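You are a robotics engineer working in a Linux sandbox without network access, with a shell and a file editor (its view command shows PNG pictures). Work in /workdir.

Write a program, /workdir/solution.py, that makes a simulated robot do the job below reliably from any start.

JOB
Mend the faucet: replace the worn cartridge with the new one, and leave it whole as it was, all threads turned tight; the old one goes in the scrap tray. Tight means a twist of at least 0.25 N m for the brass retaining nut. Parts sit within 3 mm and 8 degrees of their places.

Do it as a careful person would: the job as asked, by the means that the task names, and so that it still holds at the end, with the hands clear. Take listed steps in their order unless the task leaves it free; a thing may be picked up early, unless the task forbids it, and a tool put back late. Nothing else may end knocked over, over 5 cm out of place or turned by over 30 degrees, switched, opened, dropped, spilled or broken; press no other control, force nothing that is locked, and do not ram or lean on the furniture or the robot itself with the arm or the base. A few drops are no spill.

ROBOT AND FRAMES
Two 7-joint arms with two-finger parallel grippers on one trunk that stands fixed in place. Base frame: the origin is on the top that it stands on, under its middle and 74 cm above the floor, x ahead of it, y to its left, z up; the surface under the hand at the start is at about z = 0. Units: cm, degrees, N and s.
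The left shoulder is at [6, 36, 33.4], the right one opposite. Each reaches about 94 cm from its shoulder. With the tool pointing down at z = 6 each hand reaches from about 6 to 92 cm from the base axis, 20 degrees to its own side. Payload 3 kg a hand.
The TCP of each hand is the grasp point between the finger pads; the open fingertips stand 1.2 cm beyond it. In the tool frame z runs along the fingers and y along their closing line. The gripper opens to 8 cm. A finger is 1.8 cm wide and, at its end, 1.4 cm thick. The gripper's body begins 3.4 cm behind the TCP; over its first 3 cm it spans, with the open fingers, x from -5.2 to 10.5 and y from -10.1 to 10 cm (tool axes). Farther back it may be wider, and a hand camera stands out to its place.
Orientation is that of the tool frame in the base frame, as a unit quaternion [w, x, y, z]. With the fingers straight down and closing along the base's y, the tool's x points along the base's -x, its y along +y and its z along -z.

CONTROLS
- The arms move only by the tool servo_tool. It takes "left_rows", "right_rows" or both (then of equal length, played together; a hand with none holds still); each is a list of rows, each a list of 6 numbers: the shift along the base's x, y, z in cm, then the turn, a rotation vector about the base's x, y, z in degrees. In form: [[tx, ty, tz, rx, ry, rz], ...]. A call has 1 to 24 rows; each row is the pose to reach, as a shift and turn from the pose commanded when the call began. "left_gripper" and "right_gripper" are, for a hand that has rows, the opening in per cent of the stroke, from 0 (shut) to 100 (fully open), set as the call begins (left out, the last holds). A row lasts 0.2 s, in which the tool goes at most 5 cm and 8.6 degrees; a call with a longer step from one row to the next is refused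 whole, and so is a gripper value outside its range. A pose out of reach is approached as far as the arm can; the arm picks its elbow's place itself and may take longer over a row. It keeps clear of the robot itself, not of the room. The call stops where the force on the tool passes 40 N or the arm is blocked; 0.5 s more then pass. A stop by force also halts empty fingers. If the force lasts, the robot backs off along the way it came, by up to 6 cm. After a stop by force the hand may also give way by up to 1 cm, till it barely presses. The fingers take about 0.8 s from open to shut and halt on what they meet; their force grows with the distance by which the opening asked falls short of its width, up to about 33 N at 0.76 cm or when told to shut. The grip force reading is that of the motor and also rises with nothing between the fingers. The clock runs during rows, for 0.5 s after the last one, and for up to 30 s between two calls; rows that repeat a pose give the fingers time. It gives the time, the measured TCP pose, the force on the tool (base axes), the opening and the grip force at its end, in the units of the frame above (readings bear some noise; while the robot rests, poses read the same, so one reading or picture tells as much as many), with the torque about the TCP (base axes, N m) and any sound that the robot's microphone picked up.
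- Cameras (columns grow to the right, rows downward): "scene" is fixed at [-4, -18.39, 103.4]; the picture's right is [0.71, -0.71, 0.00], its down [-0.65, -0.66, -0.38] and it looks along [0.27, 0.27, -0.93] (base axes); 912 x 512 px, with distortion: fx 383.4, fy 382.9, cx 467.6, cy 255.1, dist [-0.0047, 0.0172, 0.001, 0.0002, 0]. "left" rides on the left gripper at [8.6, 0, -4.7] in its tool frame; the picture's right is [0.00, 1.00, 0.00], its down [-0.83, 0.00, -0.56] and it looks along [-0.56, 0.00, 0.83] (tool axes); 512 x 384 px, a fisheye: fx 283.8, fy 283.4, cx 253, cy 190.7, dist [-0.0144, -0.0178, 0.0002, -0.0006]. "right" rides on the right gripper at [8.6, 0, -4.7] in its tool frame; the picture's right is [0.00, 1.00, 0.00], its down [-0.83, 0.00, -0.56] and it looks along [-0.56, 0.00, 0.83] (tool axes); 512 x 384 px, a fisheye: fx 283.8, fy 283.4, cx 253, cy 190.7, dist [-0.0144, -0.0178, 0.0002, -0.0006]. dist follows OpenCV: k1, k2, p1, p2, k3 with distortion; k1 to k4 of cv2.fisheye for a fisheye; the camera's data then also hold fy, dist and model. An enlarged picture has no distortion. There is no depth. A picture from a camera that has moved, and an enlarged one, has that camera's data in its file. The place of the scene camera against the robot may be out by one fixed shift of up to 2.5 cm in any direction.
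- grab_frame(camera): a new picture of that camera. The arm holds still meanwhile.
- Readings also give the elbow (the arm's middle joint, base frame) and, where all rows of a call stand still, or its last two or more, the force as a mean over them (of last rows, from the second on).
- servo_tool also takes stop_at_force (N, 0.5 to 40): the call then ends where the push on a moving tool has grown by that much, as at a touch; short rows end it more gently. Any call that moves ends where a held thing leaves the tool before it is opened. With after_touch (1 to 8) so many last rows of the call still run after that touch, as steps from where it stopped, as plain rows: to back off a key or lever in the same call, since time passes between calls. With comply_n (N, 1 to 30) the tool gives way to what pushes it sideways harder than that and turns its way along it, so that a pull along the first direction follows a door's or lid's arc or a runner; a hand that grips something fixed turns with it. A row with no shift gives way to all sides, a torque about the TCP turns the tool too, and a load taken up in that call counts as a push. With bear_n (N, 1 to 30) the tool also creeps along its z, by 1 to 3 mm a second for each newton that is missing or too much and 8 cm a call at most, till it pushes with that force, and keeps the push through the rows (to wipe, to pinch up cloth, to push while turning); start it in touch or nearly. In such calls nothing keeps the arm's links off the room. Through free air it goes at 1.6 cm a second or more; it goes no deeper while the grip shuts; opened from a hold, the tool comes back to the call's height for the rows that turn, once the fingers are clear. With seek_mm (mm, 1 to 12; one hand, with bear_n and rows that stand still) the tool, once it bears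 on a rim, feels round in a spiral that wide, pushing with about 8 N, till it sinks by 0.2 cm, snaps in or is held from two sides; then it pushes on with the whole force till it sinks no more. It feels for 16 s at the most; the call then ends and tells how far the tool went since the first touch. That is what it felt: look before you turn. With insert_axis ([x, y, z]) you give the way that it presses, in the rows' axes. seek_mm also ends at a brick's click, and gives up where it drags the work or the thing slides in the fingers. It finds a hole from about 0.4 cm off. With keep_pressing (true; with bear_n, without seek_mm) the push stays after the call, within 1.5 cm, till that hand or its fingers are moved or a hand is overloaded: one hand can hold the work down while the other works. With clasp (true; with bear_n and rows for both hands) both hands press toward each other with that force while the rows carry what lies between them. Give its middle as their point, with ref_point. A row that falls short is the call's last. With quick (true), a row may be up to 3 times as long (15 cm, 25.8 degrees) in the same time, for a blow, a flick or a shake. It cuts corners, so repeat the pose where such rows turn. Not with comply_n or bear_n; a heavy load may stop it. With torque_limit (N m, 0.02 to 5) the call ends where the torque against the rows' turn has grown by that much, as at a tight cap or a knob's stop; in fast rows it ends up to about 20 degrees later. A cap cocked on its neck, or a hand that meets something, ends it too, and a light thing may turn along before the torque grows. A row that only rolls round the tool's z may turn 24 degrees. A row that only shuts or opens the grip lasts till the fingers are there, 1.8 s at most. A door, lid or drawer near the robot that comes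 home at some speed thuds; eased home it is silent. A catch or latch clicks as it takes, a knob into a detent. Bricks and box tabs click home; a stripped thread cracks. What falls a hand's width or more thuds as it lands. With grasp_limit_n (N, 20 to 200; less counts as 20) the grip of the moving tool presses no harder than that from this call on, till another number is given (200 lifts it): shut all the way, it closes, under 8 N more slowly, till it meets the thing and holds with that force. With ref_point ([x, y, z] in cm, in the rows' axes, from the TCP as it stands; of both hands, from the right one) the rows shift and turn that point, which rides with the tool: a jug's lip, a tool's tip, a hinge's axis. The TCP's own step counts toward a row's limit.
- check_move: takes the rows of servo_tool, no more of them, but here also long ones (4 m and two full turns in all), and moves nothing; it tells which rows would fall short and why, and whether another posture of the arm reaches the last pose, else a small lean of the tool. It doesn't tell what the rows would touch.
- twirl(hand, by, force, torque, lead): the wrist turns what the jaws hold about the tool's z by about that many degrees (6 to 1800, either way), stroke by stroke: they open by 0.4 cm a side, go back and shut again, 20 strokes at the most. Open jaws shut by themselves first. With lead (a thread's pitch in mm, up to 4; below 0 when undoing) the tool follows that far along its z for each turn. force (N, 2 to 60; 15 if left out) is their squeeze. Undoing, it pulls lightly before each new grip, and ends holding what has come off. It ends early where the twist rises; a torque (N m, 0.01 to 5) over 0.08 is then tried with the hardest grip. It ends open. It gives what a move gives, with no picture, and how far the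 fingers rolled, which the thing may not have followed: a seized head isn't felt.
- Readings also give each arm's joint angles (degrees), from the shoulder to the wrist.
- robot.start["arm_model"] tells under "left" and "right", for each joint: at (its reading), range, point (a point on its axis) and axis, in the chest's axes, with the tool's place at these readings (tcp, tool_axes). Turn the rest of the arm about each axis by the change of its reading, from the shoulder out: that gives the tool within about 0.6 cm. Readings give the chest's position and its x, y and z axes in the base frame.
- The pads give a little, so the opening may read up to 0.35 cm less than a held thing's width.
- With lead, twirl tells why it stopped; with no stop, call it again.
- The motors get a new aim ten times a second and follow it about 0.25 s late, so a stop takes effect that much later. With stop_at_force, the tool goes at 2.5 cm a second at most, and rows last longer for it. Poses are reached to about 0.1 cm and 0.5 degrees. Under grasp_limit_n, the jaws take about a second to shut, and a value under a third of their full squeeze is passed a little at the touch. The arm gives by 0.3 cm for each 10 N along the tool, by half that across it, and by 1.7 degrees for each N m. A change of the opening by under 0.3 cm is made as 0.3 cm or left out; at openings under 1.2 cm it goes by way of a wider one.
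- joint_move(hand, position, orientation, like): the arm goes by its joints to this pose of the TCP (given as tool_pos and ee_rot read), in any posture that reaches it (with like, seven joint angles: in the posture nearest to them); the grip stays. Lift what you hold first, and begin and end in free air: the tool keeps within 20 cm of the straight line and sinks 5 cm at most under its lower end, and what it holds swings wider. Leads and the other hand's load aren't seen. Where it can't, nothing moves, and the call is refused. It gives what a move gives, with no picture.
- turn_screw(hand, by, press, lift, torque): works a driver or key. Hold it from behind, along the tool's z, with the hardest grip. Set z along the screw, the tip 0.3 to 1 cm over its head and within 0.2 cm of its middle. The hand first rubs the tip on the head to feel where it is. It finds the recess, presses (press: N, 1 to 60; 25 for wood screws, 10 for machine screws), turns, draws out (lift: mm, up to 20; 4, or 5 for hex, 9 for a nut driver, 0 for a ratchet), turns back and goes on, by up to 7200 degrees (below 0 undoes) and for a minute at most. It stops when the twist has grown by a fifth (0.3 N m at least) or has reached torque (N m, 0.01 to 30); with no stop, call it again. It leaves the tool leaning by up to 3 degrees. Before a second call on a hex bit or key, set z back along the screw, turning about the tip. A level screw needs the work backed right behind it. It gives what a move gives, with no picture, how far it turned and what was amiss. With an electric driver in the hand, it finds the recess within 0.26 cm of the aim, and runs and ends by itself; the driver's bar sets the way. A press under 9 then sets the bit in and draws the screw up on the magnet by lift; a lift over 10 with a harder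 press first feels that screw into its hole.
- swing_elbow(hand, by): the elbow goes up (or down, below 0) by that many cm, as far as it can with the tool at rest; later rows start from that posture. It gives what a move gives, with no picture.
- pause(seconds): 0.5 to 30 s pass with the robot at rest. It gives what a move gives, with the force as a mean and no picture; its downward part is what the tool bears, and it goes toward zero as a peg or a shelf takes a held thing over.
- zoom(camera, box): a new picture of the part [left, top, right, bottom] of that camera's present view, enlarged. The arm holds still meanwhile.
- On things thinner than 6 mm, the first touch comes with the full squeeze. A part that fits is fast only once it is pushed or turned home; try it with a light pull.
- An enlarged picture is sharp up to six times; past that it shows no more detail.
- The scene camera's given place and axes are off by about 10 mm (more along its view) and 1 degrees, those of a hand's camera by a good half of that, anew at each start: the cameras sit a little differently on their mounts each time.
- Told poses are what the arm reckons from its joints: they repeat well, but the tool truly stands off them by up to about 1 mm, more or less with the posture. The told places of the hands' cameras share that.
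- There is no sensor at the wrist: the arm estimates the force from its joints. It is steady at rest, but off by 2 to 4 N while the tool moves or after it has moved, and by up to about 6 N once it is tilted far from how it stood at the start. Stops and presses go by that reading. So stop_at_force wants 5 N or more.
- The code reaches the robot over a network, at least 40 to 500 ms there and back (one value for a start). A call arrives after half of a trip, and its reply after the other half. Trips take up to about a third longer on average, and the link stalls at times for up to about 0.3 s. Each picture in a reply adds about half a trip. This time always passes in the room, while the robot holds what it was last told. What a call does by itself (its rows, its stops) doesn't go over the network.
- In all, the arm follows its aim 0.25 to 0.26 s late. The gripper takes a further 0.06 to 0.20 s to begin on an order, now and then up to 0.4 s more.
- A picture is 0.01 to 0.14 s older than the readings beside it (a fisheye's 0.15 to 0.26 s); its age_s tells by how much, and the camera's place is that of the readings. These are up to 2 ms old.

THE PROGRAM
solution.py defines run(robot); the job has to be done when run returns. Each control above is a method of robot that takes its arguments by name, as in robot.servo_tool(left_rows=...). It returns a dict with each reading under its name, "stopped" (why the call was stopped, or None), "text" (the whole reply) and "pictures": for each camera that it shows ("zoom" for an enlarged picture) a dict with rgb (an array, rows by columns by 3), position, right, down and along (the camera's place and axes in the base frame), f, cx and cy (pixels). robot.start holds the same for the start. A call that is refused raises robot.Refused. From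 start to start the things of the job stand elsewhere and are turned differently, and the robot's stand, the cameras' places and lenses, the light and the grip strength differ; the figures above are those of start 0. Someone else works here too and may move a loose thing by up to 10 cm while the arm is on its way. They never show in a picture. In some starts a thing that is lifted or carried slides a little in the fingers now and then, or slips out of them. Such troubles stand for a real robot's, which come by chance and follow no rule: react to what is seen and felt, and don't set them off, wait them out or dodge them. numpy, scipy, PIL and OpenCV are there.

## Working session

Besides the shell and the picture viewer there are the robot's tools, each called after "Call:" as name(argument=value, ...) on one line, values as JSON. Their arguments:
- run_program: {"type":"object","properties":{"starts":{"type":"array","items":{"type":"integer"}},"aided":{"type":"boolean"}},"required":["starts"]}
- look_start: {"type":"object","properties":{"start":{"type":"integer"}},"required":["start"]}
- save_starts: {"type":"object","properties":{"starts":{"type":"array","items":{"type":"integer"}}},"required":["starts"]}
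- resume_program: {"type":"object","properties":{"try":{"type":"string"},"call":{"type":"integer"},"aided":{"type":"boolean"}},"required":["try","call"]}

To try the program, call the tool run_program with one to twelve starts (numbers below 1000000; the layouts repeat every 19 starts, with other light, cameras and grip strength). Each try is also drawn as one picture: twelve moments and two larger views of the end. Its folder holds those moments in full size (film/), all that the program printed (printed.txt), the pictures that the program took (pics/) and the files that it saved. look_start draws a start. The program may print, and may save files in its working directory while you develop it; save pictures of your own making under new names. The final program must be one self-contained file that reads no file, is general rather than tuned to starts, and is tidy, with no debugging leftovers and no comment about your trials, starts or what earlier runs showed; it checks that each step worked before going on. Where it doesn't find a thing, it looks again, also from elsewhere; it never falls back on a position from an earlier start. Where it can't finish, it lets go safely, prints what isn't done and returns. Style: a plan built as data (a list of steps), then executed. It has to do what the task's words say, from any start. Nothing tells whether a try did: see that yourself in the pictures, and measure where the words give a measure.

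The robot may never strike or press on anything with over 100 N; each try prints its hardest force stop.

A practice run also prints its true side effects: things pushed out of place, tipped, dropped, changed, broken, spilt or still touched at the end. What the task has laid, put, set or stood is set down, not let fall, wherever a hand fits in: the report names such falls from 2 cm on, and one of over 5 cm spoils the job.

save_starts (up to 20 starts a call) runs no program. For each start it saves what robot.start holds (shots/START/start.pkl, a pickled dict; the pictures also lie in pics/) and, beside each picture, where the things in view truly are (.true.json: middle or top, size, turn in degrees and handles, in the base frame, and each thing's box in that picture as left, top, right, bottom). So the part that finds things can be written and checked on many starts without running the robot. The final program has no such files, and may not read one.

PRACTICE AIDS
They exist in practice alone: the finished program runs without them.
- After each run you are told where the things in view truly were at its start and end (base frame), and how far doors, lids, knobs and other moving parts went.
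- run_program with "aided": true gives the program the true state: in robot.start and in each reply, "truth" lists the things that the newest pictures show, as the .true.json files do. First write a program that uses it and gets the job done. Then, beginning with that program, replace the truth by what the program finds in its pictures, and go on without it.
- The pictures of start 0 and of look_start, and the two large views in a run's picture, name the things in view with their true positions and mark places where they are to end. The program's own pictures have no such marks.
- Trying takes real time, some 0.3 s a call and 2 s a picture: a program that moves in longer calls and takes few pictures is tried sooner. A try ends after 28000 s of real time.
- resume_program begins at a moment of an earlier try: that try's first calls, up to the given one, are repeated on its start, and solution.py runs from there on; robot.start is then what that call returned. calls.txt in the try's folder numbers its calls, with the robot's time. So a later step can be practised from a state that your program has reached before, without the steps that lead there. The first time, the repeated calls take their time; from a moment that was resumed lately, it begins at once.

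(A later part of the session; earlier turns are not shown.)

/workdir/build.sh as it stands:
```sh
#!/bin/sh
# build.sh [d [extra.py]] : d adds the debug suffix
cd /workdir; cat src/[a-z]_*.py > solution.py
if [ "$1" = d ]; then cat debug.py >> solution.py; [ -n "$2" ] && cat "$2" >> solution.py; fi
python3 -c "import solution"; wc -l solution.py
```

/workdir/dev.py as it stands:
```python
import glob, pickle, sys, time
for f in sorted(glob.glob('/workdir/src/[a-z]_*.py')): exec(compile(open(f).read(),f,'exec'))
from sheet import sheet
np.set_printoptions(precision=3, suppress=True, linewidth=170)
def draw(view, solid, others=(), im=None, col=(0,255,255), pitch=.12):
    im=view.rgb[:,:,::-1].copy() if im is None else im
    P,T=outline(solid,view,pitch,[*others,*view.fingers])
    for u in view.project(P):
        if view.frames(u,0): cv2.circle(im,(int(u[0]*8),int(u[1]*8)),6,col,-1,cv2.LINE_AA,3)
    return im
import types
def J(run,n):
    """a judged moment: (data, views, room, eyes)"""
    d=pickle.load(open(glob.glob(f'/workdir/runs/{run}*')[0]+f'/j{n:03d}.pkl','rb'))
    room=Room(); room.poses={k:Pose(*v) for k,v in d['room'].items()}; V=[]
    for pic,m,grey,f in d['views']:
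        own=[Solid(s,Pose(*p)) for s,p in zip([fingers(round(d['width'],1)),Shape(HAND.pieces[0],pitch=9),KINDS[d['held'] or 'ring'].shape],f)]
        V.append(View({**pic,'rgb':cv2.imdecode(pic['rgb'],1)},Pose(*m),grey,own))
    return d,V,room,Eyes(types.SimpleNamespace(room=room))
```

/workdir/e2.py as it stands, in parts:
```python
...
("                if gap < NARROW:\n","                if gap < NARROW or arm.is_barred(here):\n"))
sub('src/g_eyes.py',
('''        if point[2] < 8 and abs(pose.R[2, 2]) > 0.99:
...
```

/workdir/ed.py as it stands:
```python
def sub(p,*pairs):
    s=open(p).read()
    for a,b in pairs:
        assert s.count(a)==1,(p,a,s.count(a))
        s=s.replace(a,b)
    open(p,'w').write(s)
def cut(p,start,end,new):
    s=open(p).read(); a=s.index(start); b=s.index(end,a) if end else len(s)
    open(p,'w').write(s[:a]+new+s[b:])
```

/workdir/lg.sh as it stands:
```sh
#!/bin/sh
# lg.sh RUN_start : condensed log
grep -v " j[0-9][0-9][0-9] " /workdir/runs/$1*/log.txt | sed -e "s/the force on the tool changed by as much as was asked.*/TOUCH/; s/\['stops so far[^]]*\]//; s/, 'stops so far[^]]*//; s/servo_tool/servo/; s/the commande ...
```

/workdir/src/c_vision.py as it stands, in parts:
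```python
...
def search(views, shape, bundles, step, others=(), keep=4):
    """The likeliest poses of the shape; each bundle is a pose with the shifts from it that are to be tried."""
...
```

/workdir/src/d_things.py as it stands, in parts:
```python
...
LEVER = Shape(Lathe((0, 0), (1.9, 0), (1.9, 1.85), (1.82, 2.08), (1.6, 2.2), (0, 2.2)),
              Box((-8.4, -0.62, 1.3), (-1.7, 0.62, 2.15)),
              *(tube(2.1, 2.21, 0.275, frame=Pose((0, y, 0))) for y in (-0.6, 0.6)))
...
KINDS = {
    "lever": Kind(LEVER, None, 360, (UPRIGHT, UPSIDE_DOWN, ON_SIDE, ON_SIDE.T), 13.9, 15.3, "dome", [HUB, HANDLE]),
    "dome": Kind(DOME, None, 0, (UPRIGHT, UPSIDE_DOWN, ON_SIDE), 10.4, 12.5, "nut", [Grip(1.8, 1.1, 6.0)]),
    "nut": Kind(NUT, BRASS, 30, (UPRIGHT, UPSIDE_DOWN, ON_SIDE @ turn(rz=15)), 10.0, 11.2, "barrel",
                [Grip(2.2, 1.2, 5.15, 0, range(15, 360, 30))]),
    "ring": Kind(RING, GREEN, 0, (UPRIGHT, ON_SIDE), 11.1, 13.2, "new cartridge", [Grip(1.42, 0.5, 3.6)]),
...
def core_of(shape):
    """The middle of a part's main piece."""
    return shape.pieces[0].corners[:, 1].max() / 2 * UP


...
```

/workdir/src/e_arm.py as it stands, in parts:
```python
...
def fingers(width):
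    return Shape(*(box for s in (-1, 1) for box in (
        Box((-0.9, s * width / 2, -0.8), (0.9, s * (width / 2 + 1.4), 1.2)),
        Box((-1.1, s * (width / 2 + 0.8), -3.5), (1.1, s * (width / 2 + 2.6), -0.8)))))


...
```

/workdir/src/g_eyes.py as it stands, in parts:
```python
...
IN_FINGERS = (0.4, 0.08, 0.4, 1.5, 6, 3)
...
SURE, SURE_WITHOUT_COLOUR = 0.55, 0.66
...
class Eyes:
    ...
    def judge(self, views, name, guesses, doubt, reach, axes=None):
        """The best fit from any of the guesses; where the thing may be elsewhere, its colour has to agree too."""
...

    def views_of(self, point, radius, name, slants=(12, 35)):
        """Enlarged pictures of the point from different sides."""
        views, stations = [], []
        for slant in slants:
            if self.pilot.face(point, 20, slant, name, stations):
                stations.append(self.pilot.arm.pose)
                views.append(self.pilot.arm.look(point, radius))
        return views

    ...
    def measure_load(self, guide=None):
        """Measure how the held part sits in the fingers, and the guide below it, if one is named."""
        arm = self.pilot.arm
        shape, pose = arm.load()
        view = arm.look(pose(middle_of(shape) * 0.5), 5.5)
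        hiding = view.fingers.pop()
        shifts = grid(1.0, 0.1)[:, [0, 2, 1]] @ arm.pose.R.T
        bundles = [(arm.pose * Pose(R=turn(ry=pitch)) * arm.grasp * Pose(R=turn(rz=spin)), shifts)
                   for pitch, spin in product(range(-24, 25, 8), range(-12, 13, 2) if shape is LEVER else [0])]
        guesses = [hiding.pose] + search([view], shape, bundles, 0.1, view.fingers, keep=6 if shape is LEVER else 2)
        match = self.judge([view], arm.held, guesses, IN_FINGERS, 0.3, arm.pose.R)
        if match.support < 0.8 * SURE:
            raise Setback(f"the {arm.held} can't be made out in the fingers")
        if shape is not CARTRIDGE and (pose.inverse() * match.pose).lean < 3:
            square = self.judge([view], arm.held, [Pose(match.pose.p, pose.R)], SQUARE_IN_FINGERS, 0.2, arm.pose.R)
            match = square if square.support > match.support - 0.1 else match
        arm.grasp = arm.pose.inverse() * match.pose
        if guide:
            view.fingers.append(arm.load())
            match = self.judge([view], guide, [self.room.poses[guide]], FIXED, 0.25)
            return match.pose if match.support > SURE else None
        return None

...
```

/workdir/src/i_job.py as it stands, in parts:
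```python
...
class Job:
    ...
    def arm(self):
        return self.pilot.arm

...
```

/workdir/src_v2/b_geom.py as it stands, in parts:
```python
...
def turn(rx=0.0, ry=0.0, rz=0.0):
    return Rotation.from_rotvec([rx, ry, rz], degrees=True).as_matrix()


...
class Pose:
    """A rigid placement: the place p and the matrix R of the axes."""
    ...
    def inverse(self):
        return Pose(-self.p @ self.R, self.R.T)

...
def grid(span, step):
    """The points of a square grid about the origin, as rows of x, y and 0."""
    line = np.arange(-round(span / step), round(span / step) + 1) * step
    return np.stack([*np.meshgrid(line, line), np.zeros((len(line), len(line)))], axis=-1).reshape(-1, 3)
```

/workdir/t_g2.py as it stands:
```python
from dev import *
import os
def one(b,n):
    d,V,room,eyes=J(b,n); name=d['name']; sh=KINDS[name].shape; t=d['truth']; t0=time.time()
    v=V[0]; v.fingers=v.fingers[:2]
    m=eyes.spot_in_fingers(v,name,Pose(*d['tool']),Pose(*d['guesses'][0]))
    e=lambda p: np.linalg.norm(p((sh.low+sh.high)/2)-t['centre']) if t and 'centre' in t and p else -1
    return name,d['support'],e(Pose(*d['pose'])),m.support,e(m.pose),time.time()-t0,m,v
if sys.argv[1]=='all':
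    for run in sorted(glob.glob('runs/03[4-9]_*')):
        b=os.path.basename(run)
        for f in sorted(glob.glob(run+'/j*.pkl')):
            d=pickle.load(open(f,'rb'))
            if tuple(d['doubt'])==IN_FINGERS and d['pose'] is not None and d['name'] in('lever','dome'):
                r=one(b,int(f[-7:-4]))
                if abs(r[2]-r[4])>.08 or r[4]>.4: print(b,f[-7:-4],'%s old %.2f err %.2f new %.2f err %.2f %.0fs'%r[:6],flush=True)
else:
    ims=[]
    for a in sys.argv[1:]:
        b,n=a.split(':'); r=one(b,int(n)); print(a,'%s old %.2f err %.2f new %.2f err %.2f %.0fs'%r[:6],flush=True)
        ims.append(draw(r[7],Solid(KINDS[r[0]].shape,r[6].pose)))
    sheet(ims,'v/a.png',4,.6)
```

View /workdir/v/a.png

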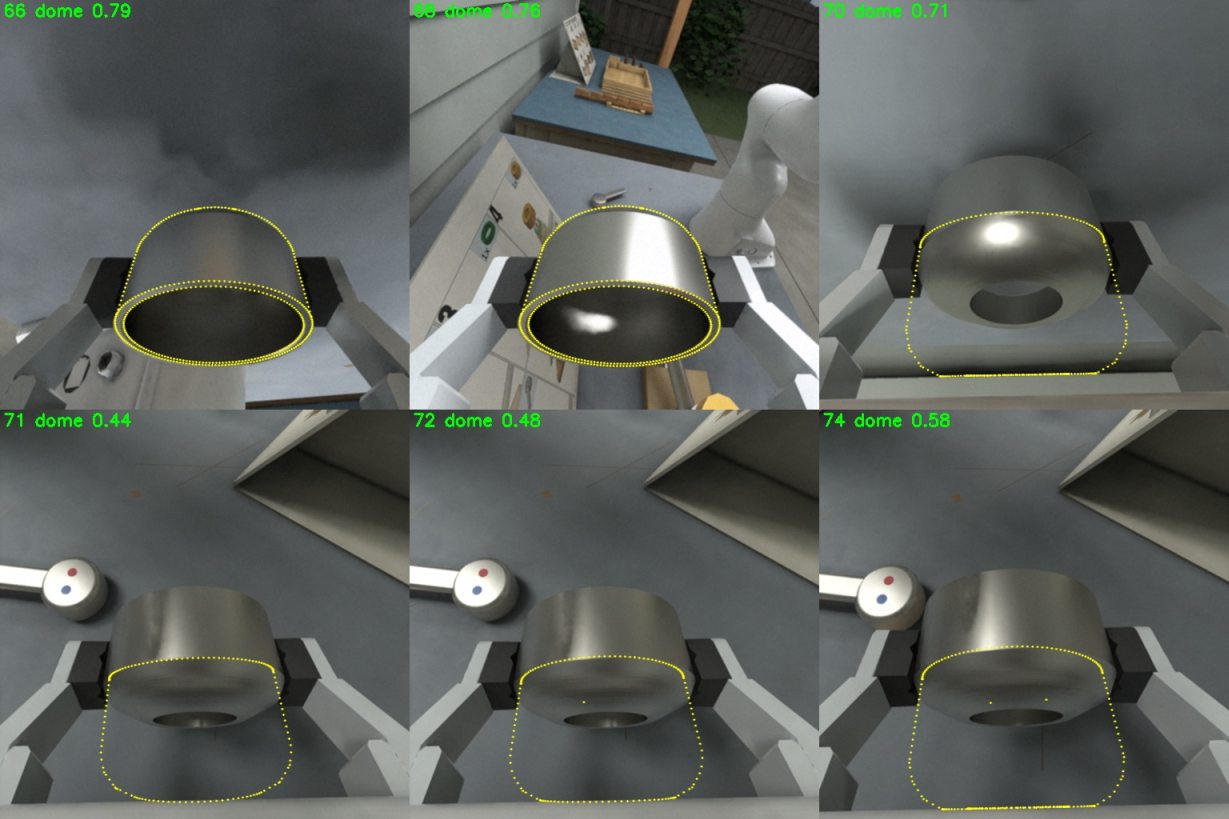

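```bash
cd /workdir; python3 - <<'E'
from ed import *
sub('src/g_eyes.py',('''        hiding = view.fingers.pop()
        shifts = grid(1.0, 0.1)[:, [0, 2, 1]] @ arm.pose.R.T
        bundles = [(arm.pose * Pose(R=turn(ry=pitch)) * arm.grasp * Pose(R=turn(rz=spin)), shifts)
                   for pitch, spin in product(range(-24, 25, 8), range(-12, 13, 2) if shape is LEVER else [0])]
        guesses = [hiding.pose] + search([view], shape, bundles, 0.1, view.fingers, keep=6 if shape is LEVER else 2)
        match = self.judge([view], arm.held, guesses, IN_FINGERS, 0.3, arm.pose.R)
        if match.support < 0.8 * SURE:
''','''        match = self.spot_in_fingers(view, arm.held, arm.pose, view.fingers.pop().pose)
        if match.support < 0.8 * SURE:
'''),('''    def views_of(self''','''    def spot_in_fingers(self, view, name, tool, pose):
        """The best match for a held part; the farther it would have slid from that pose, the clearer it must be."""
        shape, matches = KINDS[name].shape, []
        grasp, core = tool.inverse() * pose, core_of(shape)
        spins = range(-12, 13, 2) if shape is LEVER else [0]

        def merit(match):
            return match.support - 0.1 * min(1.2, np.linalg.norm((match.pose or pose)(core) - pose(core)))

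        for span, pitches in ((1.0, range(-24, 25, 8)), (2.0, range(-90, 91, 10))):
            shifts = grid(span, span / 10)[:, [0, 2, 1]] @ tool.R.T
            bundles = [(tool * Pose(R=turn(ry=pitch)) * grasp * Pose(R=turn(rz=spin)), shifts)
                       for pitch, spin in product(pitches, spins)]
            guesses = [pose] + search([view], shape, bundles, span / 10, view.fingers, keep=6 if shape is LEVER else 3)
            matches += [self.judge([view], name, [guess], IN_FINGERS, 0.3, tool.R) for guess in guesses]
            if max(matches, key=merit).support > SURE_WITHOUT_COLOUR:
                break
        return max(matches, key=merit)

    def views_of(self'''))
E
python3 t_g2.py 039_start48:70 039_start48:71 039_start48:72 039_start48:74 038_start48:2 038_start48:3 038_start48:4 034_start34:13
```

```text
039_start48:70 dome old 0.71 err 1.47 new 0.69 err 0.09 0s
039_start48:71 dome old 0.44 err 1.81 new 0.57 err 2.95 1s
039_start48:72 dome old 0.48 err 1.98 new 0.58 err 2.03 1s
039_start48:74 dome old 0.58 err 2.01 new 0.76 err 0.15 1s
038_start48:2 lever old 0.60 err 0.92 new 0.78 err 0.18 1s
038_start48:3 lever old 0.58 err 1.57 new 0.80 err 0.25 2s
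038_start48:4 lever old 0.59 err 1.42 new 0.76 err 0.18 2s
034_start34:13 lever old 0.70 err 2.36 new 0.71 err 0.09 2s
```

```bash
cd /workdir; cat allmock.sh; (python3 t_g2.py all > g2.out 2>&1 &) ; timeout 500 python3 mock.py 1 2 6 11 2>&1 | tail -30; cat g2.out
```

```text
cd /workdir; export OMP_NUM_THREADS=1 OPENBLAS_NUM_THREADS=1
python3 mock.py 0 1 2 3 4 5 6 7 8 9 > m0.txt 2>&1 &
python3 mock.py 10 11 12 13 14 15 16 17 18 > m1.txt 2>&1; wait; cat m0.txt m1.txt
L 1 | lev L (30,-35)y180 | dom 5s L (40,-35)y165 | nut L (25,-28)y120 | rin 5s L (50,30)y-90 | wor 8s R (18,0)y90>(18,20)y90 | new Ln (18,-15)y-163/15>(18,-0)y165/15 | rin L (18,0)y135 | nut L (18,0)y165 | nut L (18,0)y-45 | dom L (18,0)y-75 | lev L (18,0)y180 calls 230
L 2 | lev L (40,-35)y180 | dom L (10,-18)y-135 | nut L (40,30)y-105 | rin L (20,-22)y15 | wor 6s R (22,-5)y90/15>(22,15)y90/15 | new R (12,-4)y14/15>(22,-5)y90/15 | rin L (22,-5)y135 | nut L (22,-5)y165 | nut L (22,-5)y-45 | dom L (22,-5)y135 | lev L (22,-5)y180 calls 226
L 6 | lev R (38,-22)y180 | dom R (48,-25)y165 | nut R (35,-32)y45 | rin R (45,-35)y45 | wor 8s R (22,10)y90/15>(24,30)y45/15 | new L (13,-17)y4/15>(22,10)y-90/15 | rin R (22,10)y15 | nut R (22,10)y15 | nut R (22,10)y-165 | dom R (22,10)y90 | lev R (22,10)y180 calls 230
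L 11 | lev L (45,-15)y180 | dom L (45,-25)y150 | nut L (30,-35)y165 | rin L (40,-35)y150 | wor 7s R (22,0)y90>(22,20)y90 | new R (12,-3)y38/15>(22,0)y180/15 | rin R (22,0)y30 | nut L (22,0)y-135 | nut L (22,0)y-45 | dom L (22,0)y0 | lev L (22,0)y180 calls 227
034_start30 013 lever old 0.69 err 0.22 new 0.69 err 0.71 2s
034_start34 013 lever old 0.70 err 2.36 new 0.71 err 0.09 2s
038_start48 002 lever old 0.60 err 0.92 new 0.78 err 0.18 1s
038_start48 003 lever old 0.58 err 1.57 new 0.80 err 0.25 1s
038_start48 004 lever old 0.59 err 1.42 new 0.76 err 0.18 2s
039_start48 070 dome old 0.71 err 1.47 new 0.69 err 0.09 0s
039_start48 071 dome old 0.44 err 1.81 new 0.57 err 2.95 1s
039_start48 072 dome old 0.48 err 1.98 new 0.58 err 2.03 1s
039_start48 074 dome old 0.58 err 2.01 new 0.76 err 0.15 1s
```

```bash
cd /workdir; python3 t_g2.py 034_start30:13 034_start30:14 034_start34:13; grep -E " j0(1[0-6]) " runs/034_start30/log.txt
```

```text
034_start30:13 lever old 0.69 err 0.22 new 0.69 err 0.71 1s
034_start30:14 lever old 0.61 err 0.21 new 0.70 err 0.20 1s
034_start34:13 lever old 0.70 err 2.36 new 0.71 err 0.09 1s
[116 386s]   j010 new cartridge: [13.05 -2.89  1.36] y-83.1 l88.6 sup 0.27 err [-2.29 -0.81 -1.76] yaw 59
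[116 386s]   j011 new cartridge: [11.74 -3.28 -0.07] y-143.2 l0.4 sup 0.83 err [-0.2  -0.03 -0.07] yaw -1
[124 406s]   j012 lever: [22.39 -0.07 13.85] y0.5 l4.5 sup 0.88 err [-0.14 -0.1  -0.11] yaw 0
[135 438s]   j013 lever: [32.93  4.92  9.04] y179.2 l2.2 sup 0.69 err [-0.16 -0.13  0.08] yaw 0
[135 438s]   j014 lever: [32.86  4.92  9.04] y-179.9 l0.3 sup 0.61 err [-0.18 -0.07 -0.07] yaw 1
[141 464s]   j015 lever: [32.87  4.97 -0.  ] y-179.8 l0.0 sup 0.64 err [-0.28  0.08  0.  ] yaw 2
[150 478s]   j016 dome: [22.26 -0.08 10.39] y-0.5 l0.0 sup 0.71 err [-0.23 -0.08  0.04] yaw -0
```

View /workdir/v/a.png

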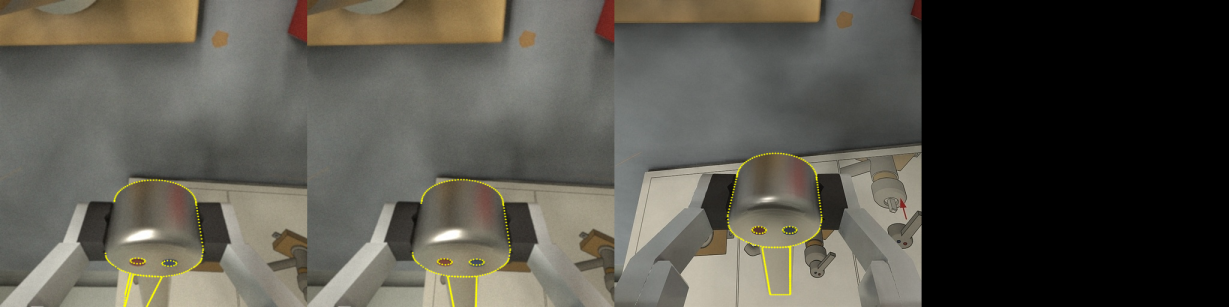

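```bash
cd /workdir; python3 - <<'E'
from ed import *
sub('src/g_eyes.py',('''        grasp, core = tool.inverse() * pose, core_of(shape)
        spins = range''','''        grasp, spins = tool.inverse() * pose, range'''),('''            return match.support - 0.1 * min(1.2, np.linalg.norm((match.pose or pose)(core) - pose(core)))
''','''            slide = np.linalg.norm((match.pose or pose)(shape.skin) - pose(shape.skin), axis=1).mean()
            return match.support - 0.1 * min(1.2, slide)
'''))
E
python3 t_g2.py all; ./build.sh d
```

```text
034_start34 013 lever old 0.70 err 2.36 new 0.71 err 0.09 1s
038_start48 002 lever old 0.60 err 0.92 new 0.78 err 0.18 1s
038_start48 003 lever old 0.58 err 1.57 new 0.80 err 0.25 1s
038_start48 004 lever old 0.59 err 1.42 new 0.76 err 0.18 1s
039_start48 070 dome old 0.71 err 1.47 new 0.69 err 0.09 0s
039_start48 071 dome old 0.44 err 1.81 new 0.57 err 2.95 1s
039_start48 072 dome old 0.48 err 1.98 new 0.58 err 2.03 1s
039_start48 074 dome old 0.58 err 2.01 new 0.76 err 0.15 1s
1905 solution.py
```

Call:
run_program(starts=[56,58,59,61,63,65,67,68,69,70,72,73], aided=true)

```text
start 56: the program ran to its end; ended at 972 s after 460 calls; force stops 0; side effects: none; picture: runs/040_start56/film.png
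truly, at the start (base frame, cm): cartridge middle [11.7, -11.9, 3.4], turned -106.0 degrees; faucet lever middle [19.2, 5.0, 14.8], turned -90.0 degrees; trim dome middle [22.5, 5.0, 11.9], turned -90.0 degrees; scrap tray top [22.5, 25.0, 0.4], turned -90.0 degrees; leaflet middle [51.1, 7.2, 13.3], turned -103.0 degrees
truly, at the end (base frame, cm): cartridge middle [22.3, 5.0, 11.9], turned -87.0 degrees; faucet lever middle [19.2, 4.9, 14.8], turned -87.0 degrees; trim dome middle [22.5, 5.0, 11.9], turned -90.0 degrees; worn cartridge middle [24.2, 25.2, 3.8], turned 179.0 degrees; scrap tray top [22.5, 25.0, 0.4], turned -90.0 degrees
unscrew the nut: there is no way on with the nut
The faucet is mended.

start 58: the program ran to its end; ended at 1040 s after 508 calls; force stops 1, the hardest at 40 N; side effects: none; picture: runs/040_start58/film.png
truly, at the start (base frame, cm): cartridge middle [18.3, -14.8, 3.4], turned -58.0 degrees; faucet lever middle [14.2, 0.0, 14.8], turned -90.0 degrees; trim dome middle [17.5, 0.0, 11.9], turned -90.0 degrees; scrap tray top [17.5, 20.0, 0.4], turned -90.0 degrees; leaflet middle [44.9, 1.7, 13.3], turned -100.0 degrees
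truly, at the end (base frame, cm): cartridge middle [17.3, 0.0, 11.9], turned -91.0 degrees; faucet lever middle [14.2, 0.1, 14.8], turned -91.0 degrees; trim dome middle [17.5, 0.0, 11.9], turned -90.0 degrees; worn cartridge middle [17.7, 20.1, 3.8], turned -90.0 degrees; scrap tray top [17.5, 20.0, 0.4], turned -90.0 degrees
put in the new cartridge: the new cartridge isn't where it was
put in the new cartridge: the new cartridge isn't where it was
tighten the nut: the nut isn't where it was
The faucet is mended.

start 59: the program ran to its end; ended at 862 s after 443 calls; force stops 0; side effects: none; picture: runs/040_start59/film.png
truly, at the start (base frame, cm): cartridge middle [11.5, -4.5, 3.4], turned -166.0 degrees; faucet lever middle [19.2, -5.0, 14.8], turned -90.0 degrees; trim dome middle [22.5, -5.0, 11.9], turned -90.0 degrees; scrap tray top [22.5, 15.0, 0.4], turned -90.0 degrees; leaflet middle [49.7, -0.4, 13.3], turned -93.0 degrees
truly, at the end (base frame, cm): cartridge middle [22.3, -5.0, 11.9], turned -91.0 degrees; faucet lever middle [19.2, -5.0, 14.8], turned -91.0 degrees; trim dome middle [22.5, -5.0, 11.9], turned -93.0 degrees; worn cartridge middle [22.6, 15.1, 3.8], turned -90.0 degrees; scrap tray top [22.5, 15.0, 0.4], turned -90.0 degrees
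The faucet is mended.

start 61: the program ran to its end; ended at 800 s after 438 calls; force stops 0; side effects: none; picture: runs/040_start61/film.png
truly, at the start (base frame, cm): cartridge middle [20.6, -17.9, 3.4], turned 155.0 degrees; faucet lever middle [19.2, 0.0, 14.8], turned -90.0 degrees; trim dome middle [22.5, 0.0, 11.9], turned -90.0 degrees; scrap tray top [22.5, 20.0, 0.4], turned -90.0 degrees; leaflet middle [55.1, 16.7, 13.3], turned -106.0 degrees
truly, at the end (base frame, cm): cartridge middle [22.3, 0.0, 11.9], turned -90.0 degrees; faucet lever middle [19.1, 0.0, 14.8], turned -90.0 degrees; trim dome middle [22.5, 0.0, 11.9], turned -95.0 degrees; worn cartridge middle [22.6, 20.0, 3.8], turned -90.0 degrees; scrap tray top [22.5, 20.0, 0.4], turned -90.0 degrees
The faucet is mended.

start 63: the program ran to its end; ended at 830 s after 452 calls; force stops 0; side effects: none; picture: runs/040_start63/film.png
truly, at the start (base frame, cm): cartridge middle [12.6, -16.7, 3.4], turned 4.0 degrees; faucet lever middle [19.2, 10.0, 14.8], turned -90.0 degrees; trim dome middle [22.5, 10.0, 11.9], turned -90.0 degrees; scrap tray top [22.5, 30.0, 0.4], turned -90.0 degrees; leaflet middle [46.7, 14.4, 13.3], turned -105.0 degrees; scrap tray middle [22.5, 30.0, 1.5], turned -90.0 degrees
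truly, at the end (base frame, cm): cartridge middle [22.3, 10.1, 11.9], turned -89.0 degrees; faucet lever middle [19.2, 10.0, 14.8], turned -89.0 degrees; trim dome middle [22.5, 10.0, 11.9], turned -90.0 degrees; worn cartridge middle [24.3, 30.2, 3.8], turned 135.0 degrees; scrap tray top [22.5, 30.0, 0.4], turned -90.0 degrees
The faucet is mended.

start 65: the program ran to its end; ended at 899 s after 491 calls; force stops 0; side effects: none; picture: runs/040_start65/film.png
truly, at the start (base frame, cm): cartridge middle [13.1, -18.1, 3.4], turned -60.0 degrees; faucet lever middle [19.2, 10.0, 14.8], turned -90.0 degrees; trim dome middle [22.5, 10.0, 11.9], turned -90.0 degrees; scrap tray top [22.5, 30.0, 0.4], turned -90.0 degrees; leaflet middle [48.6, 29.0, 13.3], turned -77.0 degrees
truly, at the end (base frame, cm): cartridge middle [22.2, 10.0, 11.9], turned -90.0 degrees; faucet lever middle [19.1, 10.0, 14.8], turned -90.0 degrees; trim dome middle [22.5, 10.0, 11.9], turned -88.0 degrees; worn cartridge middle [24.1, 30.4, 3.8], turned 135.0 degrees; scrap tray top [22.5, 30.0, 0.4], turned -90.0 degrees
put in the new cartridge: the new cartridge isn't where it was
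put in the new cartridge: the new cartridge isn't where it was
The faucet is mended.

start 67: the program ran to its end; ended at 987 s after 505 calls; force stops 0; side effects: none; picture: runs/040_start67/film.png
truly, at the start (base frame, cm): cartridge middle [24.8, -20.9, 3.4], turned 142.0 degrees; faucet lever middle [19.2, 0.0, 14.8], turned -90.0 degrees; trim dome middle [22.5, 0.0, 11.9], turned -90.0 degrees; scrap tray top [22.5, 20.0, 0.4], turned -90.0 degrees; leaflet middle [46.6, -3.0, 13.3], turned -85.0 degrees
truly, at the end (base frame, cm): cartridge middle [22.4, 0.0, 11.9], turned -90.0 degrees; faucet lever middle [19.3, 0.0, 14.8], turned -90.0 degrees; trim dome middle [22.5, 0.0, 11.9], turned -90.0 degrees; worn cartridge middle [22.6, 20.0, 3.8], turned -89.0 degrees; scrap tray top [22.5, 20.0, 0.4], turned -90.0 degrees
put on the nut: the nut isn't where it was
put on the lever: the lever isn't where it was
The faucet is mended.

start 68: the program ran to its end; ended at 883 s after 451 calls; force stops 0; side effects: none; picture: runs/040_start68/film.png
truly, at the start (base frame, cm): cartridge middle [12.1, -3.1, 3.4], turned 128.0 degrees; faucet lever middle [19.2, 0.0, 14.8], turned -90.0 degrees; trim dome middle [22.5, 0.0, 11.9], turned -90.0 degrees; scrap tray top [22.5, 20.0, 0.4], turned -90.0 degrees; leaflet middle [54.1, 21.7, 13.3], turned -96.0 degrees
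truly, at the end (base frame, cm): cartridge middle [22.3, 0.0, 11.9], turned -88.0 degrees; faucet lever middle [19.2, -0.1, 14.8], turned -87.0 degrees; trim dome middle [22.5, 0.0, 11.9], turned -93.0 degrees; worn cartridge middle [22.6, 20.0, 3.8], turned -90.0 degrees; scrap tray top [22.5, 20.0, 0.4], turned -90.0 degrees
The faucet is mended.

start 69: the program ran to its end; ended at 366 s after 167 calls; force stops 0; side effects: none; picture: runs/040_start69/film.png
truly, at the start (base frame, cm): cartridge middle [12.7, -12.0, 3.4], turned 134.0 degrees; faucet lever middle [19.2, -10.0, 14.8], turned -90.0 degrees; trim dome middle [22.5, -10.0, 11.9], turned -90.0 degrees; scrap tray top [22.5, 10.0, 0.4], turned -90.0 degrees; leaflet middle [55.4, 9.6, 13.3], turned -97.0 degrees
truly, at the end (base frame, cm): cartridge middle [12.7, -12.0, 3.4], turned 134.0 degrees; faucet lever middle [44.3, -27.6, 1.1], turned -91.0 degrees; brass retaining nut middle [22.5, -10.0, 11.2], turned -90.0 degrees; trim dome middle [32.5, 27.4, 1.6], turned -90.0 degrees; worn cartridge middle [22.3, -10.0, 11.9], turned -90.0 degrees; scrap tray top [22.5, 10.0, 0.4], turned -90.0 degrees; leaflet middle [55.4, 9.6, 13.3], turned -97.0 degrees; scrap tray middle [22.5, 10.0, 1.5], turned -90.0 degrees
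unscrew the nut: no hand can move the nut
unscrew the nut: the left arm finds no way back
unscrew the nut: the left arm finds no way back
unscrew the nut: the left arm finds no way back
unscrew the nut: the left arm finds no way back
take the hands away: the left arm finds no way back
take the hands away: the left arm finds no way back
take the hands away: the left arm finds no way back
take the hands away: the left arm finds no way back
take the hands away: the left arm finds no way back
Not done: unscrew the nut; take off the ring; put the worn cartridge in the tray; put in the new cartridge; put on the ring; put on the nut; tighten the nut; snap on the dome; put on the lever; take the hands away

start 70: the program ran to its end; ended at 885 s after 482 calls; force stops 0; side effects: none; picture: runs/040_start70/film.png
truly, at the start (base frame, cm): cartridge middle [11.4, -11.3, 3.4], turned -44.0 degrees; faucet lever middle [14.2, 5.0, 14.8], turned -90.0 degrees; trim dome middle [17.5, 5.0, 11.9], turned -90.0 degrees; scrap tray top [17.5, 25.0, 0.4], turned -90.0 degrees; leaflet middle [46.4, 12.3, 13.3], turned -106.0 degrees
truly, at the end (base frame, cm): cartridge middle [17.3, 5.0, 11.9], turned -91.0 degrees; faucet lever middle [14.2, 5.1, 14.8], turned -91.0 degrees; trim dome middle [17.5, 5.0, 11.8], turned -83.0 degrees; worn cartridge middle [18.0, 24.1, 3.8], turned -91.0 degrees; scrap tray top [17.5, 25.0, 0.4], turned -90.0 degrees
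put in the new cartridge: the new cartridge isn't where it was
The faucet is mended.

start 72: the program ran to its end; ended at 787 s after 411 calls; force stops 0; side effects: none; picture: runs/040_start72/film.png
truly, at the start (base frame, cm): cartridge middle [25.5, -7.3, 3.4], turned -149.0 degrees; faucet lever middle [19.2, 10.0, 14.8], turned -90.0 degrees; trim dome middle [22.5, 10.0, 11.9], turned -90.0 degrees; scrap tray top [22.5, 30.0, 0.4], turned -90.0 degrees; leaflet middle [50.4, 21.8, 13.3], turned -82.0 degrees; scrap tray middle [22.5, 30.0, 1.5], turned -90.0 degrees
truly, at the end (base frame, cm): cartridge middle [28.1, -6.3, 1.7], turned -6.0 degrees; pressure ring middle [32.5, -32.6, 0.5], turned -105.0 degrees; faucet lever middle [44.3, -14.9, 1.1], turned -91.0 degrees; brass retaining nut middle [47.5, -25.0, 1.3], turned 89.0 degrees; trim dome middle [37.5, -22.6, 1.6], turned -90.0 degrees; worn cartridge middle [21.0, 31.6, 2.0], turned -88.0 degrees; scrap tray top [22.3, 30.0, 0.4], turned -89.0 degrees
put the worn cartridge in the tray: the worn cartridge slipped out of the fingers
put in the new cartridge: the new cartridge isn't where it was
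put in the new cartridge: the new cartridge slipped out of the fingers
put in the new cartridge: the new cartridge isn't where it was
put in the new cartridge: the left arm was stopped on its way
put in the new cartridge: the new cartridge isn't where it was
Not done: put in the new cartridge; put on the ring; put on the nut; tighten the nut; snap on the dome; put on the lever; take the hands away

start 73: the program ran to its end; ended at 980 s after 545 calls; force stops 0; side effects: none; picture: runs/040_start73/film.png
truly, at the start (base frame, cm): cartridge middle [12.2, -23.4, 3.4], turned 98.0 degrees; faucet lever middle [14.2, 5.0, 14.8], turned -90.0 degrees; trim dome middle [17.5, 5.0, 11.9], turned -90.0 degrees; scrap tray top [17.5, 25.0, 0.4], turned -90.0 degrees; leaflet middle [50.9, 15.9, 13.3], turned -90.0 degrees; scrap tray middle [17.5, 25.0, 1.5], turned -90.0 degrees
truly, at the end (base frame, cm): cartridge middle [17.3, 5.1, 11.9], turned -89.0 degrees; faucet lever middle [14.2, 5.1, 14.8], turned -89.0 degrees; trim dome middle [17.5, 5.0, 11.9], turned -86.0 degrees; worn cartridge middle [17.9, 23.7, 3.8], turned 151.0 degrees; scrap tray top [17.5, 25.0, 0.4], turned -90.0 degrees
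unscrew the nut: the nut slipped out of the fingers
put the worn cartridge in the tray: the worn cartridge doesn't come to stand where it should
The faucet is mended.
```

```bash
cd /workdir; ./lg.sh 040_start69 | tail -42; tail -12 runs/040_start69/trace.txt | cut -c1-200
```

```text
[0 0s] STEP 0 make way
[4 7s] STEP 1 survey the bench
[14 129s] STEP 2 calibrate the right camera
[58 201s]  mount [-0.11 -0.17 -0.06] [-0.57  0.17 -0.01] views 10 lens [ 8.59 -0.02 -4.75] grey [-0.02 -0.01]
[58 302s] STEP 3 calibrate the left camera
[104 404s]  mount [-0.19 -0.11 -0.04] [0.34 0.2  0.22] views 10 lens [ 8.62 -0.   -4.71] grey [-0.   -0.02]
[104 404s] STEP 4 find the new cartridge
[113 441s] STEP 5 take off the lever
[115 446s]  plan lever (2 calls): left w3.8 pick [22.47 -9.94 15.3 ] y180 l4 -> [ 47.5 -27.5   1.4] y180 l0
[125 462s]    servo left p=[22.46, -10.02, 15.2] F=[-0.2, -0.4, -0.4] Tz=-0.01 w=3.77   
[134 490s]    servo left p=[47.62, -27.64, 1.29] F=[-0.2, 0.9, 0.7] Tz=0.04 w=3.77 stopped in row 11 (left hand): TOUCH
[138 497s] STEP 6 take off the dome
[140 504s]  plan dome (2 calls): left w6.0 pick [22.57 -9.94 12.2 ] y150 l0 -> [32.5 27.5  1.8] y150 l0
[150 523s]    servo left p=[22.59, -10.04, 12.11] F=[0.5, 0.2, -0.4] Tz=-0.03 w=6.1   
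[151 527s]    servo left p=[22.59, -9.97, 13.03] F=[-0.2, 2.5, -1.3] Tz=-0.2 w=6.1  pop 
[160 561s]    servo left p=[32.55, 27.36, 1.76] F=[0.2, 0.3, 0.3] Tz=-0.05 w=6.1 stopped in row 10 (left hand): TOUCH
[165 571s] STEP 7 unscrew the nut
[165 597s]  plan nut (0 calls): None
[165 597s] !! unscrew the nut: no hand can move the nut
[166 622s]    servo left p=[34.8, 26.12, 25.45] F=[-1.7, 0.6, -0.4] Tz=-0.06 w=7.7 stopped in row 11 (left hand): the arm was blocked (forearm on something outside); ['the left forearm leant on someth
[167 681s]    servo left p=[34.73, 26.1, 29.26] F=[-0.8, 1.5, -1.4] Tz=-0.11 w=7.7 stopped in row 3 (left hand): the arm was blocked (forearm on something outside); ['the left forearm leant on somethi
[167 685s] !! unscrew the nut: the left arm finds no way back
[167 719s] !! unscrew the nut: the left arm finds no way back
[167 778s] !! unscrew the nut: the left arm finds no way back
[167 862s] !! unscrew the nut: the left arm finds no way back
[167 862s] STEP 16 take the hands away
[167 871s] !! take the hands away: the left arm finds no way back
[167 882s] !! take the hands away: the left arm finds no way back
[167 896s] !! take the hands away: the left arm finds no way back
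[167 919s] !! take the hands away: the left arm finds no way back
[167 938s] !! take the hands away: the left arm finds no way back
[167 938s] !! Not done: unscrew the nut; take off the ring; put the worn cartridge in the tray; put in the new cartridge; put on the ring; put on the nut; tighten the nut; snap on the dome; put on the
[167 938s] end
151 t266 servo left [22.59 -9.97 13.03] y150 l0 w6.1 J[70.7, 10.5, -0.5, 139.8, -0.1, 29.7, -140.2] E[10.6, 22.9, 63.01] F[-0.2, 2.5, -1.3] T[-0.21, 0.0, -0.2]
152 t268 servo left [22.63 -9.96 16.15] y150 l0 w6.1 J[70.2, 6.3, -0.1, 139.4, -0.3, 34.3, -140.1] E[10.0, 25.0, 63.89] F[-0.6, 2.4, -0.2] T[-0.24, 0.0, -0.17]
154 t270 joint left [22.63 -9.92 19.13] y150 l0 w6.1 J[69.8, 2.4, 0.3, 138.8, -0.3, 38.8, -140.2] E[9.32, 27.0, 64.6] F[-0.4, 0.1, -0.5] T[0.05, -0.07, -0.17]
155 t274 joint left [26.52 -9.95 28.03] y-90 l0 w6.1 J[64.0, -4.1, 2.0, 131.6, 0.2, 52.3, -24.7] E[8.4, 30.51, 65.5] F[-0.5, 0.7, -1.6] T[-0.07, 0.05, -0.17]
156 t279 joint left [34.92 26.06  4.64] y150 l0 w6.1 J[15.6, 8.1, 1.5, 170.5, -6.4, 1.2, -186.5] E[18.08, 32.4, 63.5] F[-0.3, 1.1, -0.8] T[0.03, -0.03, -0.01]
159 t284 servo left [32.54 27.37  2.55] y149 l0 w6.1 J[19.3, 13.1, -3.6, 173.3, -7.9, -6.6, -187.4] E[20.51, 31.51, 62.29] F[-1.4, 1.4, -1.0] T[-0.04, -0.15, -0.06]
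160 t287 servo left [32.55 27.36  1.76] y149 l0 w6.1 J[19.8, 15.7, -4.0, 172.6, -7.8, -8.5, -187.2] E[21.71, 31.01, 61.59] F[0.2, 0.3, 0.3] T[0.02, 0.1, -0.05]
161 t289 servo left [32.55 27.36  1.76] y149 l0 w7.7 J[19.7, 15.7, -3.9, 172.6, -7.9, -8.5, -187.2] E[21.71, 31.01, 61.59] F[0.2, 0.4, 0.7] T[0.01, 0.09, -0.04]
162 t290 servo left [34.89 26.2   4.63] y149 l0 w7.7 J[14.3, 8.2, 1.8, 170.6, -8.8, 1.1, -186.0] E[18.21, 32.58, 63.51] F[-0.9, 0.9, -0.4] T[-0.07, -0.05, -0.22]
163 t293 servo left [34.92 26.12  4.6 ] y-151 l0 w7.7 J[22.2, 8.3, 0.0, 170.3, 12.7, 1.5, -141.2] E[17.8, 31.19, 63.5] F[0.0, 0.7, 0.4] T[-0.19, 0.09, -0.14]
166 t332 servo left [34.8  26.12 25.45] y-151 l1 w7.7 J[25.6, -39.7, -7.5, 166.9, -5.9, 53.1, -127.5] E[-6.0, 42.99, 62.89] F[-1.7, 0.6, -0.4] T[-0.04, -0.17, -0.06]
167 t365 servo left [34.73 26.1  29.26] y-151 l1 w7.7 J[22.7, -43.1, -3.7, 163.0, -3.0, 60.8, -129.5] E[-8.11, 42.5, 62.11] F[-0.8, 1.5, -1.4] T[-0.12, -0.02, -0.11]
```

```bash
cd /workdir; awk '/STEP 9/,0' runs/040_start72/log.txt | sed -e "s/the force on the tool changed by as much as was asked.*/TOUCH/" | cut -c1-190
```

```text
[221 772s] STEP 9 put the worn cartridge in the tray
[227 784s]   j044 tray: [22.6  30.04 -0.07] y0.2 l0.7 sup 0.70 err [ 0.12  0.05 -0.07] yaw 0
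[229 831s]  plan worn cartridge (2 calls): right w1.0 pick [22.5  10.01 14.79] y90 l15 -> [24.11 30.05  6.6 ] y45 l15
[235 839s]   j045 worn cartridge: [22.5   9.94  8.5 ] y-0.1 l0.0 sup 0.89 err [ 0.   -0.06  0.  ] yaw -0
[238 845s]    servo_tool right p=[22.51, 9.9, 14.8] F=[0.0, 1.0, -0.1] Tz=0.16 w=0.95   
[243 857s]    joint_move right p=[25.79, 31.54, 22.32] F=[0.0, -0.2, 0.3] Tz=0.01 w=0.0 stopped (right hand): the held thing left the tool; the commanded pose is now the measured one thud 
[243 857s] !! put the worn cartridge in the tray: the worn cartridge slipped out of the fingers
[247 864s]   j046 worn cartridge: [25.66 16.47  1.82] y-35.0 l4.5 sup 0.26 err [  4.76 -14.97   3.22] yaw -37
[247 868s]   j047 worn cartridge: [24.43 31.68  1.68] y-106.6 l89.0 sup 0.69 err [ 0.04 -0.03 -0.07] yaw -109
[247 873s]   j048 worn cartridge: [24.43 31.69  1.67] y-89.3 l89.0 sup 0.74 err [ 0.03  0.09 -0.12] yaw -91
[252 884s]   j049 worn cartridge: [19.11 32.87  0.24] y-65.9 l3.7 sup 0.27 err [-2.19  1.44  1.63] yaw -68
[252 887s]   j050 worn cartridge: [24.46 31.7   1.82] y-98.1 l89.6 sup 0.76 err [ 0.07 -0.02  0.04] yaw -100
[252 888s]   j051 worn cartridge: [24.47 31.67  1.88] y-88.8 l89.4 sup 0.81 err [0.07 0.08 0.06] yaw -91
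[252 889s]   j052 worn cartridge: [24.52 31.54  2.12] y-88.7 l89.3 sup 0.70 err [ 0.12 -0.07  0.31] yaw -91
[256 896s]   j053 tray: [21.38 29.06  0.02] y90.5 l0.4 sup 0.60 err [-0.91 -0.94  0.02] yaw 89
[256 896s] STEP 10 put in the new cartridge
[260 916s]  plan new cartridge (4 calls): left w1.0 pick [25.48 -7.46  6.29] y-149 l15 -> [22.5  10.01 14.79] y-90 l15
[266 925s]   j054 new cartridge: None sup 0.00 
[266 925s] !! put in the new cartridge: the new cartridge isn't where it was
[271 932s]   j055 new cartridge: [25.5  -7.43  0.13] y115.4 l1.3 sup 0.83 err [ 0.05 -0.24  0.13] yaw 174
[271 932s]   j056 new cartridge: [25.23 -4.48  1.47] y-19.9 l86.5 sup 0.26 err [ 1.75  0.1  -1.53] yaw 39
[271 932s]   j057 new cartridge: [24.05 -7.75  1.62] y95.3 l90.1 sup 0.55 err [ 1.95 -0.28 -1.64] yaw 154
[279 947s]   j058 new cartridge: [25.53 -7.41 -0.11] y-150.8 l0.9 sup 0.80 err [ 0.16 -0.04 -0.1 ] yaw -92
[279 951s]   j059 new cartridge: [23.95 -7.12  1.59] y73.6 l89.7 sup 0.35 err [ 1.81 -0.32 -1.6 ] yaw 133
[279 954s]   j060 new cartridge: [24.1  -7.12  1.61] y85.0 l93.1 sup 0.31 err [ 1.95 -0.44 -1.83] yaw 144
[279 954s]   j061 new cartridge: [25.47 -7.43 -0.  ] y-149.5 l0.0 sup 0.66 err [ 0.14 -0.03 -0.  ] yaw -91
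[281 963s]  plan new cartridge (2 calls): left w2.3 pick [25.47 -7.43  4.19] y-150 l15 -> [22.5  10.01 12.69] y-90 l15
[287 972s]   j062 new cartridge: [25.43 -7.49  0.  ] y-60.3 l0.0 sup 0.70 err [-0.16 -0.02  0.  ] yaw -1
[290 978s]    servo_tool left p=[25.46, -7.36, 4.2] F=[-1.1, -1.4, 1.2] Tz=0.14 w=2.27   
[297 995s]    joint_move left p=[22.75, 9.52, 18.32] F=[-0.6, -0.1, 0.4] Tz=-0.15 w=0.89 stopped (left hand): the held thing left the tool; the commanded pose is now the measured one  
[297 995s] !! put in the new cartridge: the new cartridge slipped out of the fingers
[306 1025s]   j063 new cartridge: [22.07 10.28 13.21] y120.4 l14.7 sup 0.64 err [-2.3   1.5  -1.75] yaw -121
[310 1042s]  plan new cartridge (4 calls): right w1.0 pick [21.41 11.69 19.48] y-150 l15 -> [22.41 10.02 14.96] y90 l0
[315 1051s]   j064 new cartridge: None sup 0.00 
[315 1051s] !! put in the new cartridge: the new cartridge isn't where it was
[324 1079s]   j065 new cartridge: None sup 0.00 
[328 1094s]   j066 new cartridge: None sup 0.00 
[328 1094s]   j067 new cartridge: None sup 0.00 
[328 1094s]   j068 new cartridge: None sup 0.00 
[332 1104s]   j069 new cartridge: None sup 0.00 
[332 1104s]   j070 new cartridge: None sup 0.00 
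[332 1104s]   j071 new cartridge: None sup 0.00 
[336 1114s]   j072 new cartridge: None sup 0.00 
[336 1114s]   j073 new cartridge: None sup 0.00 
[336 1114s]   j074 new cartridge: None sup 0.00 
[340 1120s]   j075 new cartridge: None sup 0.00 
[340 1120s]   j076 new cartridge: None sup 0.00 
[340 1120s]   j077 new cartridge: None sup 0.00 
[346 1130s]   j078 new cartridge: None sup 0.00 
[346 1130s]   j079 new cartridge: None sup 0.00 
[346 1130s]   j080 new cartridge: None sup 0.00 
[350 1138s]   j081 new cartridge: None sup 0.00 
[350 1138s]   j082 new cartridge: None sup 0.00 
[350 1138s]   j083 new cartridge: None sup 0.00 
[354 1145s]   j084 new cartridge: None sup 0.00 
[354 1145s]   j085 new cartridge: None sup 0.00 
[354 1145s]   j086 new cartridge: None sup 0.00 
[358 1153s]   j087 new cartridge: None sup 0.00 
[358 1153s]   j088 new cartridge: None sup 0.00 
[358 1153s]   j089 new cartridge: None sup 0.00 
[364 1168s]   j090 new cartridge: None sup 0.00 
[364 1169s]   j091 new cartridge: None sup 0.00 
[364 1171s]   j092 new cartridge: None sup 0.00 
[368 1183s]   j093 new cartridge: [ 37.84 -18.51  -0.07] y31.3 l1.1 sup 0.29 err [-13.24 -14.28 -18.77] yaw 61
[368 1184s]   j094 new cartridge: [ 47.98 -14.61   1.62] y-94.7 l86.5 sup 0.33 err [ -4.42 -13.24 -20.08] yaw -65
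[368 1185s]   j095 new cartridge: [ 44.47 -13.72   1.99] y11.5 l91.5 sup 0.32 err [ -5.97 -12.69 -20.06] yaw 42
[372 1194s]   j096 new cartridge: [ 18.15 -33.99   0.06] y54.4 l4.8 sup 0.23 err [-12.58  -6.43 -18.66] yaw 114
[372 1195s]   j097 new cartridge: [ 20.08 -35.61   1.8 ] y119.5 l92.4 sup 0.35 err [-12.06 -10.64 -20.25] yaw 179
[372 1196s]   j098 new cartridge: [ 19.41 -32.88   2.  ] y-12.4 l95.0 sup 0.27 err [-12.17  -8.17 -20.25] yaw 48
[376 1206s]   j099 new cartridge: None sup 0.00 
[376 1207s]   j100 new cartridge: None sup 0.00 
[376 1208s]   j101 new cartridge: None sup 0.00 
[381 1225s]   j102 new cartridge: [ 58.1  -39.78   0.07] y-143.9 l2.5 sup 0.28 err [ 11.51 -13.35 -18.53] yaw -174
[381 1226s]   j103 new cartridge: [ 52.94 -35.13   1.98] y118.6 l97.4 sup 0.40 err [  9.27 -10.55 -20.27] yaw 89
[381 1227s]   j104 new cartridge: [ 53.02 -35.12   1.96] y64.1 l95.3 sup 0.27 err [  9.26 -10.71 -20.21] yaw 34
[383 1235s]    joint_move left p=[28.51, 6.97, 29.79] F=[-0.6, -0.1, -0.1] Tz=0.03 w=0.0 stopped (left hand): the held thing left the tool; the commanded pose is now the measured one thud 
[383 1235s] !! put in the new cartridge: the left arm was stopped on its way
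[391 1257s]   j105 new cartridge: None sup 0.00 
[395 1268s]   j106 new cartridge: [28.3  -3.96  0.35] y82.2 l4.3 sup 0.61 err [0.35 2.33 2.05] yaw -2
[395 1269s]   j107 new cartridge: [29.98 -4.63  1.64] y161.9 l87.7 sup 0.61 err [-1.41  2.46  0.27] yaw 78
[395 1270s]   j108 new cartridge: [26.81 -4.65  1.61] y105.4 l86.6 sup 0.33 err [1.97 2.59 0.25] yaw 21
[400 1281s]   j109 new cartridge: None sup 0.00 
[400 1282s]   j110 new cartridge: [28.23 -5.5   1.61] y-3.0 l89.7 sup 0.56 err [0.39 4.19 0.12] yaw -87
[400 1283s]   j111 new cartridge: [28.22 -5.5   1.58] y174.8 l89.7 sup 0.55 err [0.53 4.17 0.05] yaw 91
[400 1283s]   j112 new cartridge: [28.34 -5.51  1.75] y-4.3 l89.9 sup 0.54 err [0.49 4.18 0.25] yaw -88
[400 1283s]  plan new cartridge (0 calls): None
[400 1285s]  plan new cartridge (0 calls): None
[400 1287s]  plan new cartridge (0 calls): None
[400 1292s]  plan new cartridge (0 calls): None
[402 1309s]    servo_tool left p=[31.43, -3.81, 15.4] F=[-0.9, -0.6, 1.5] Tz=0.17 w=0.0   
[408 1317s]   j113 new cartridge: None sup 0.00 
[408 1317s] !! put in the new cartridge: the new cartridge isn't where it was
[408 1317s] STEP 16 take the hands away
[411 1323s] !! Not done: put in the new cartridge; put on the ring; put on the nut; tighten the nut; snap on the dome; put on the lever; take the hands away
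[411 1323s] end
```

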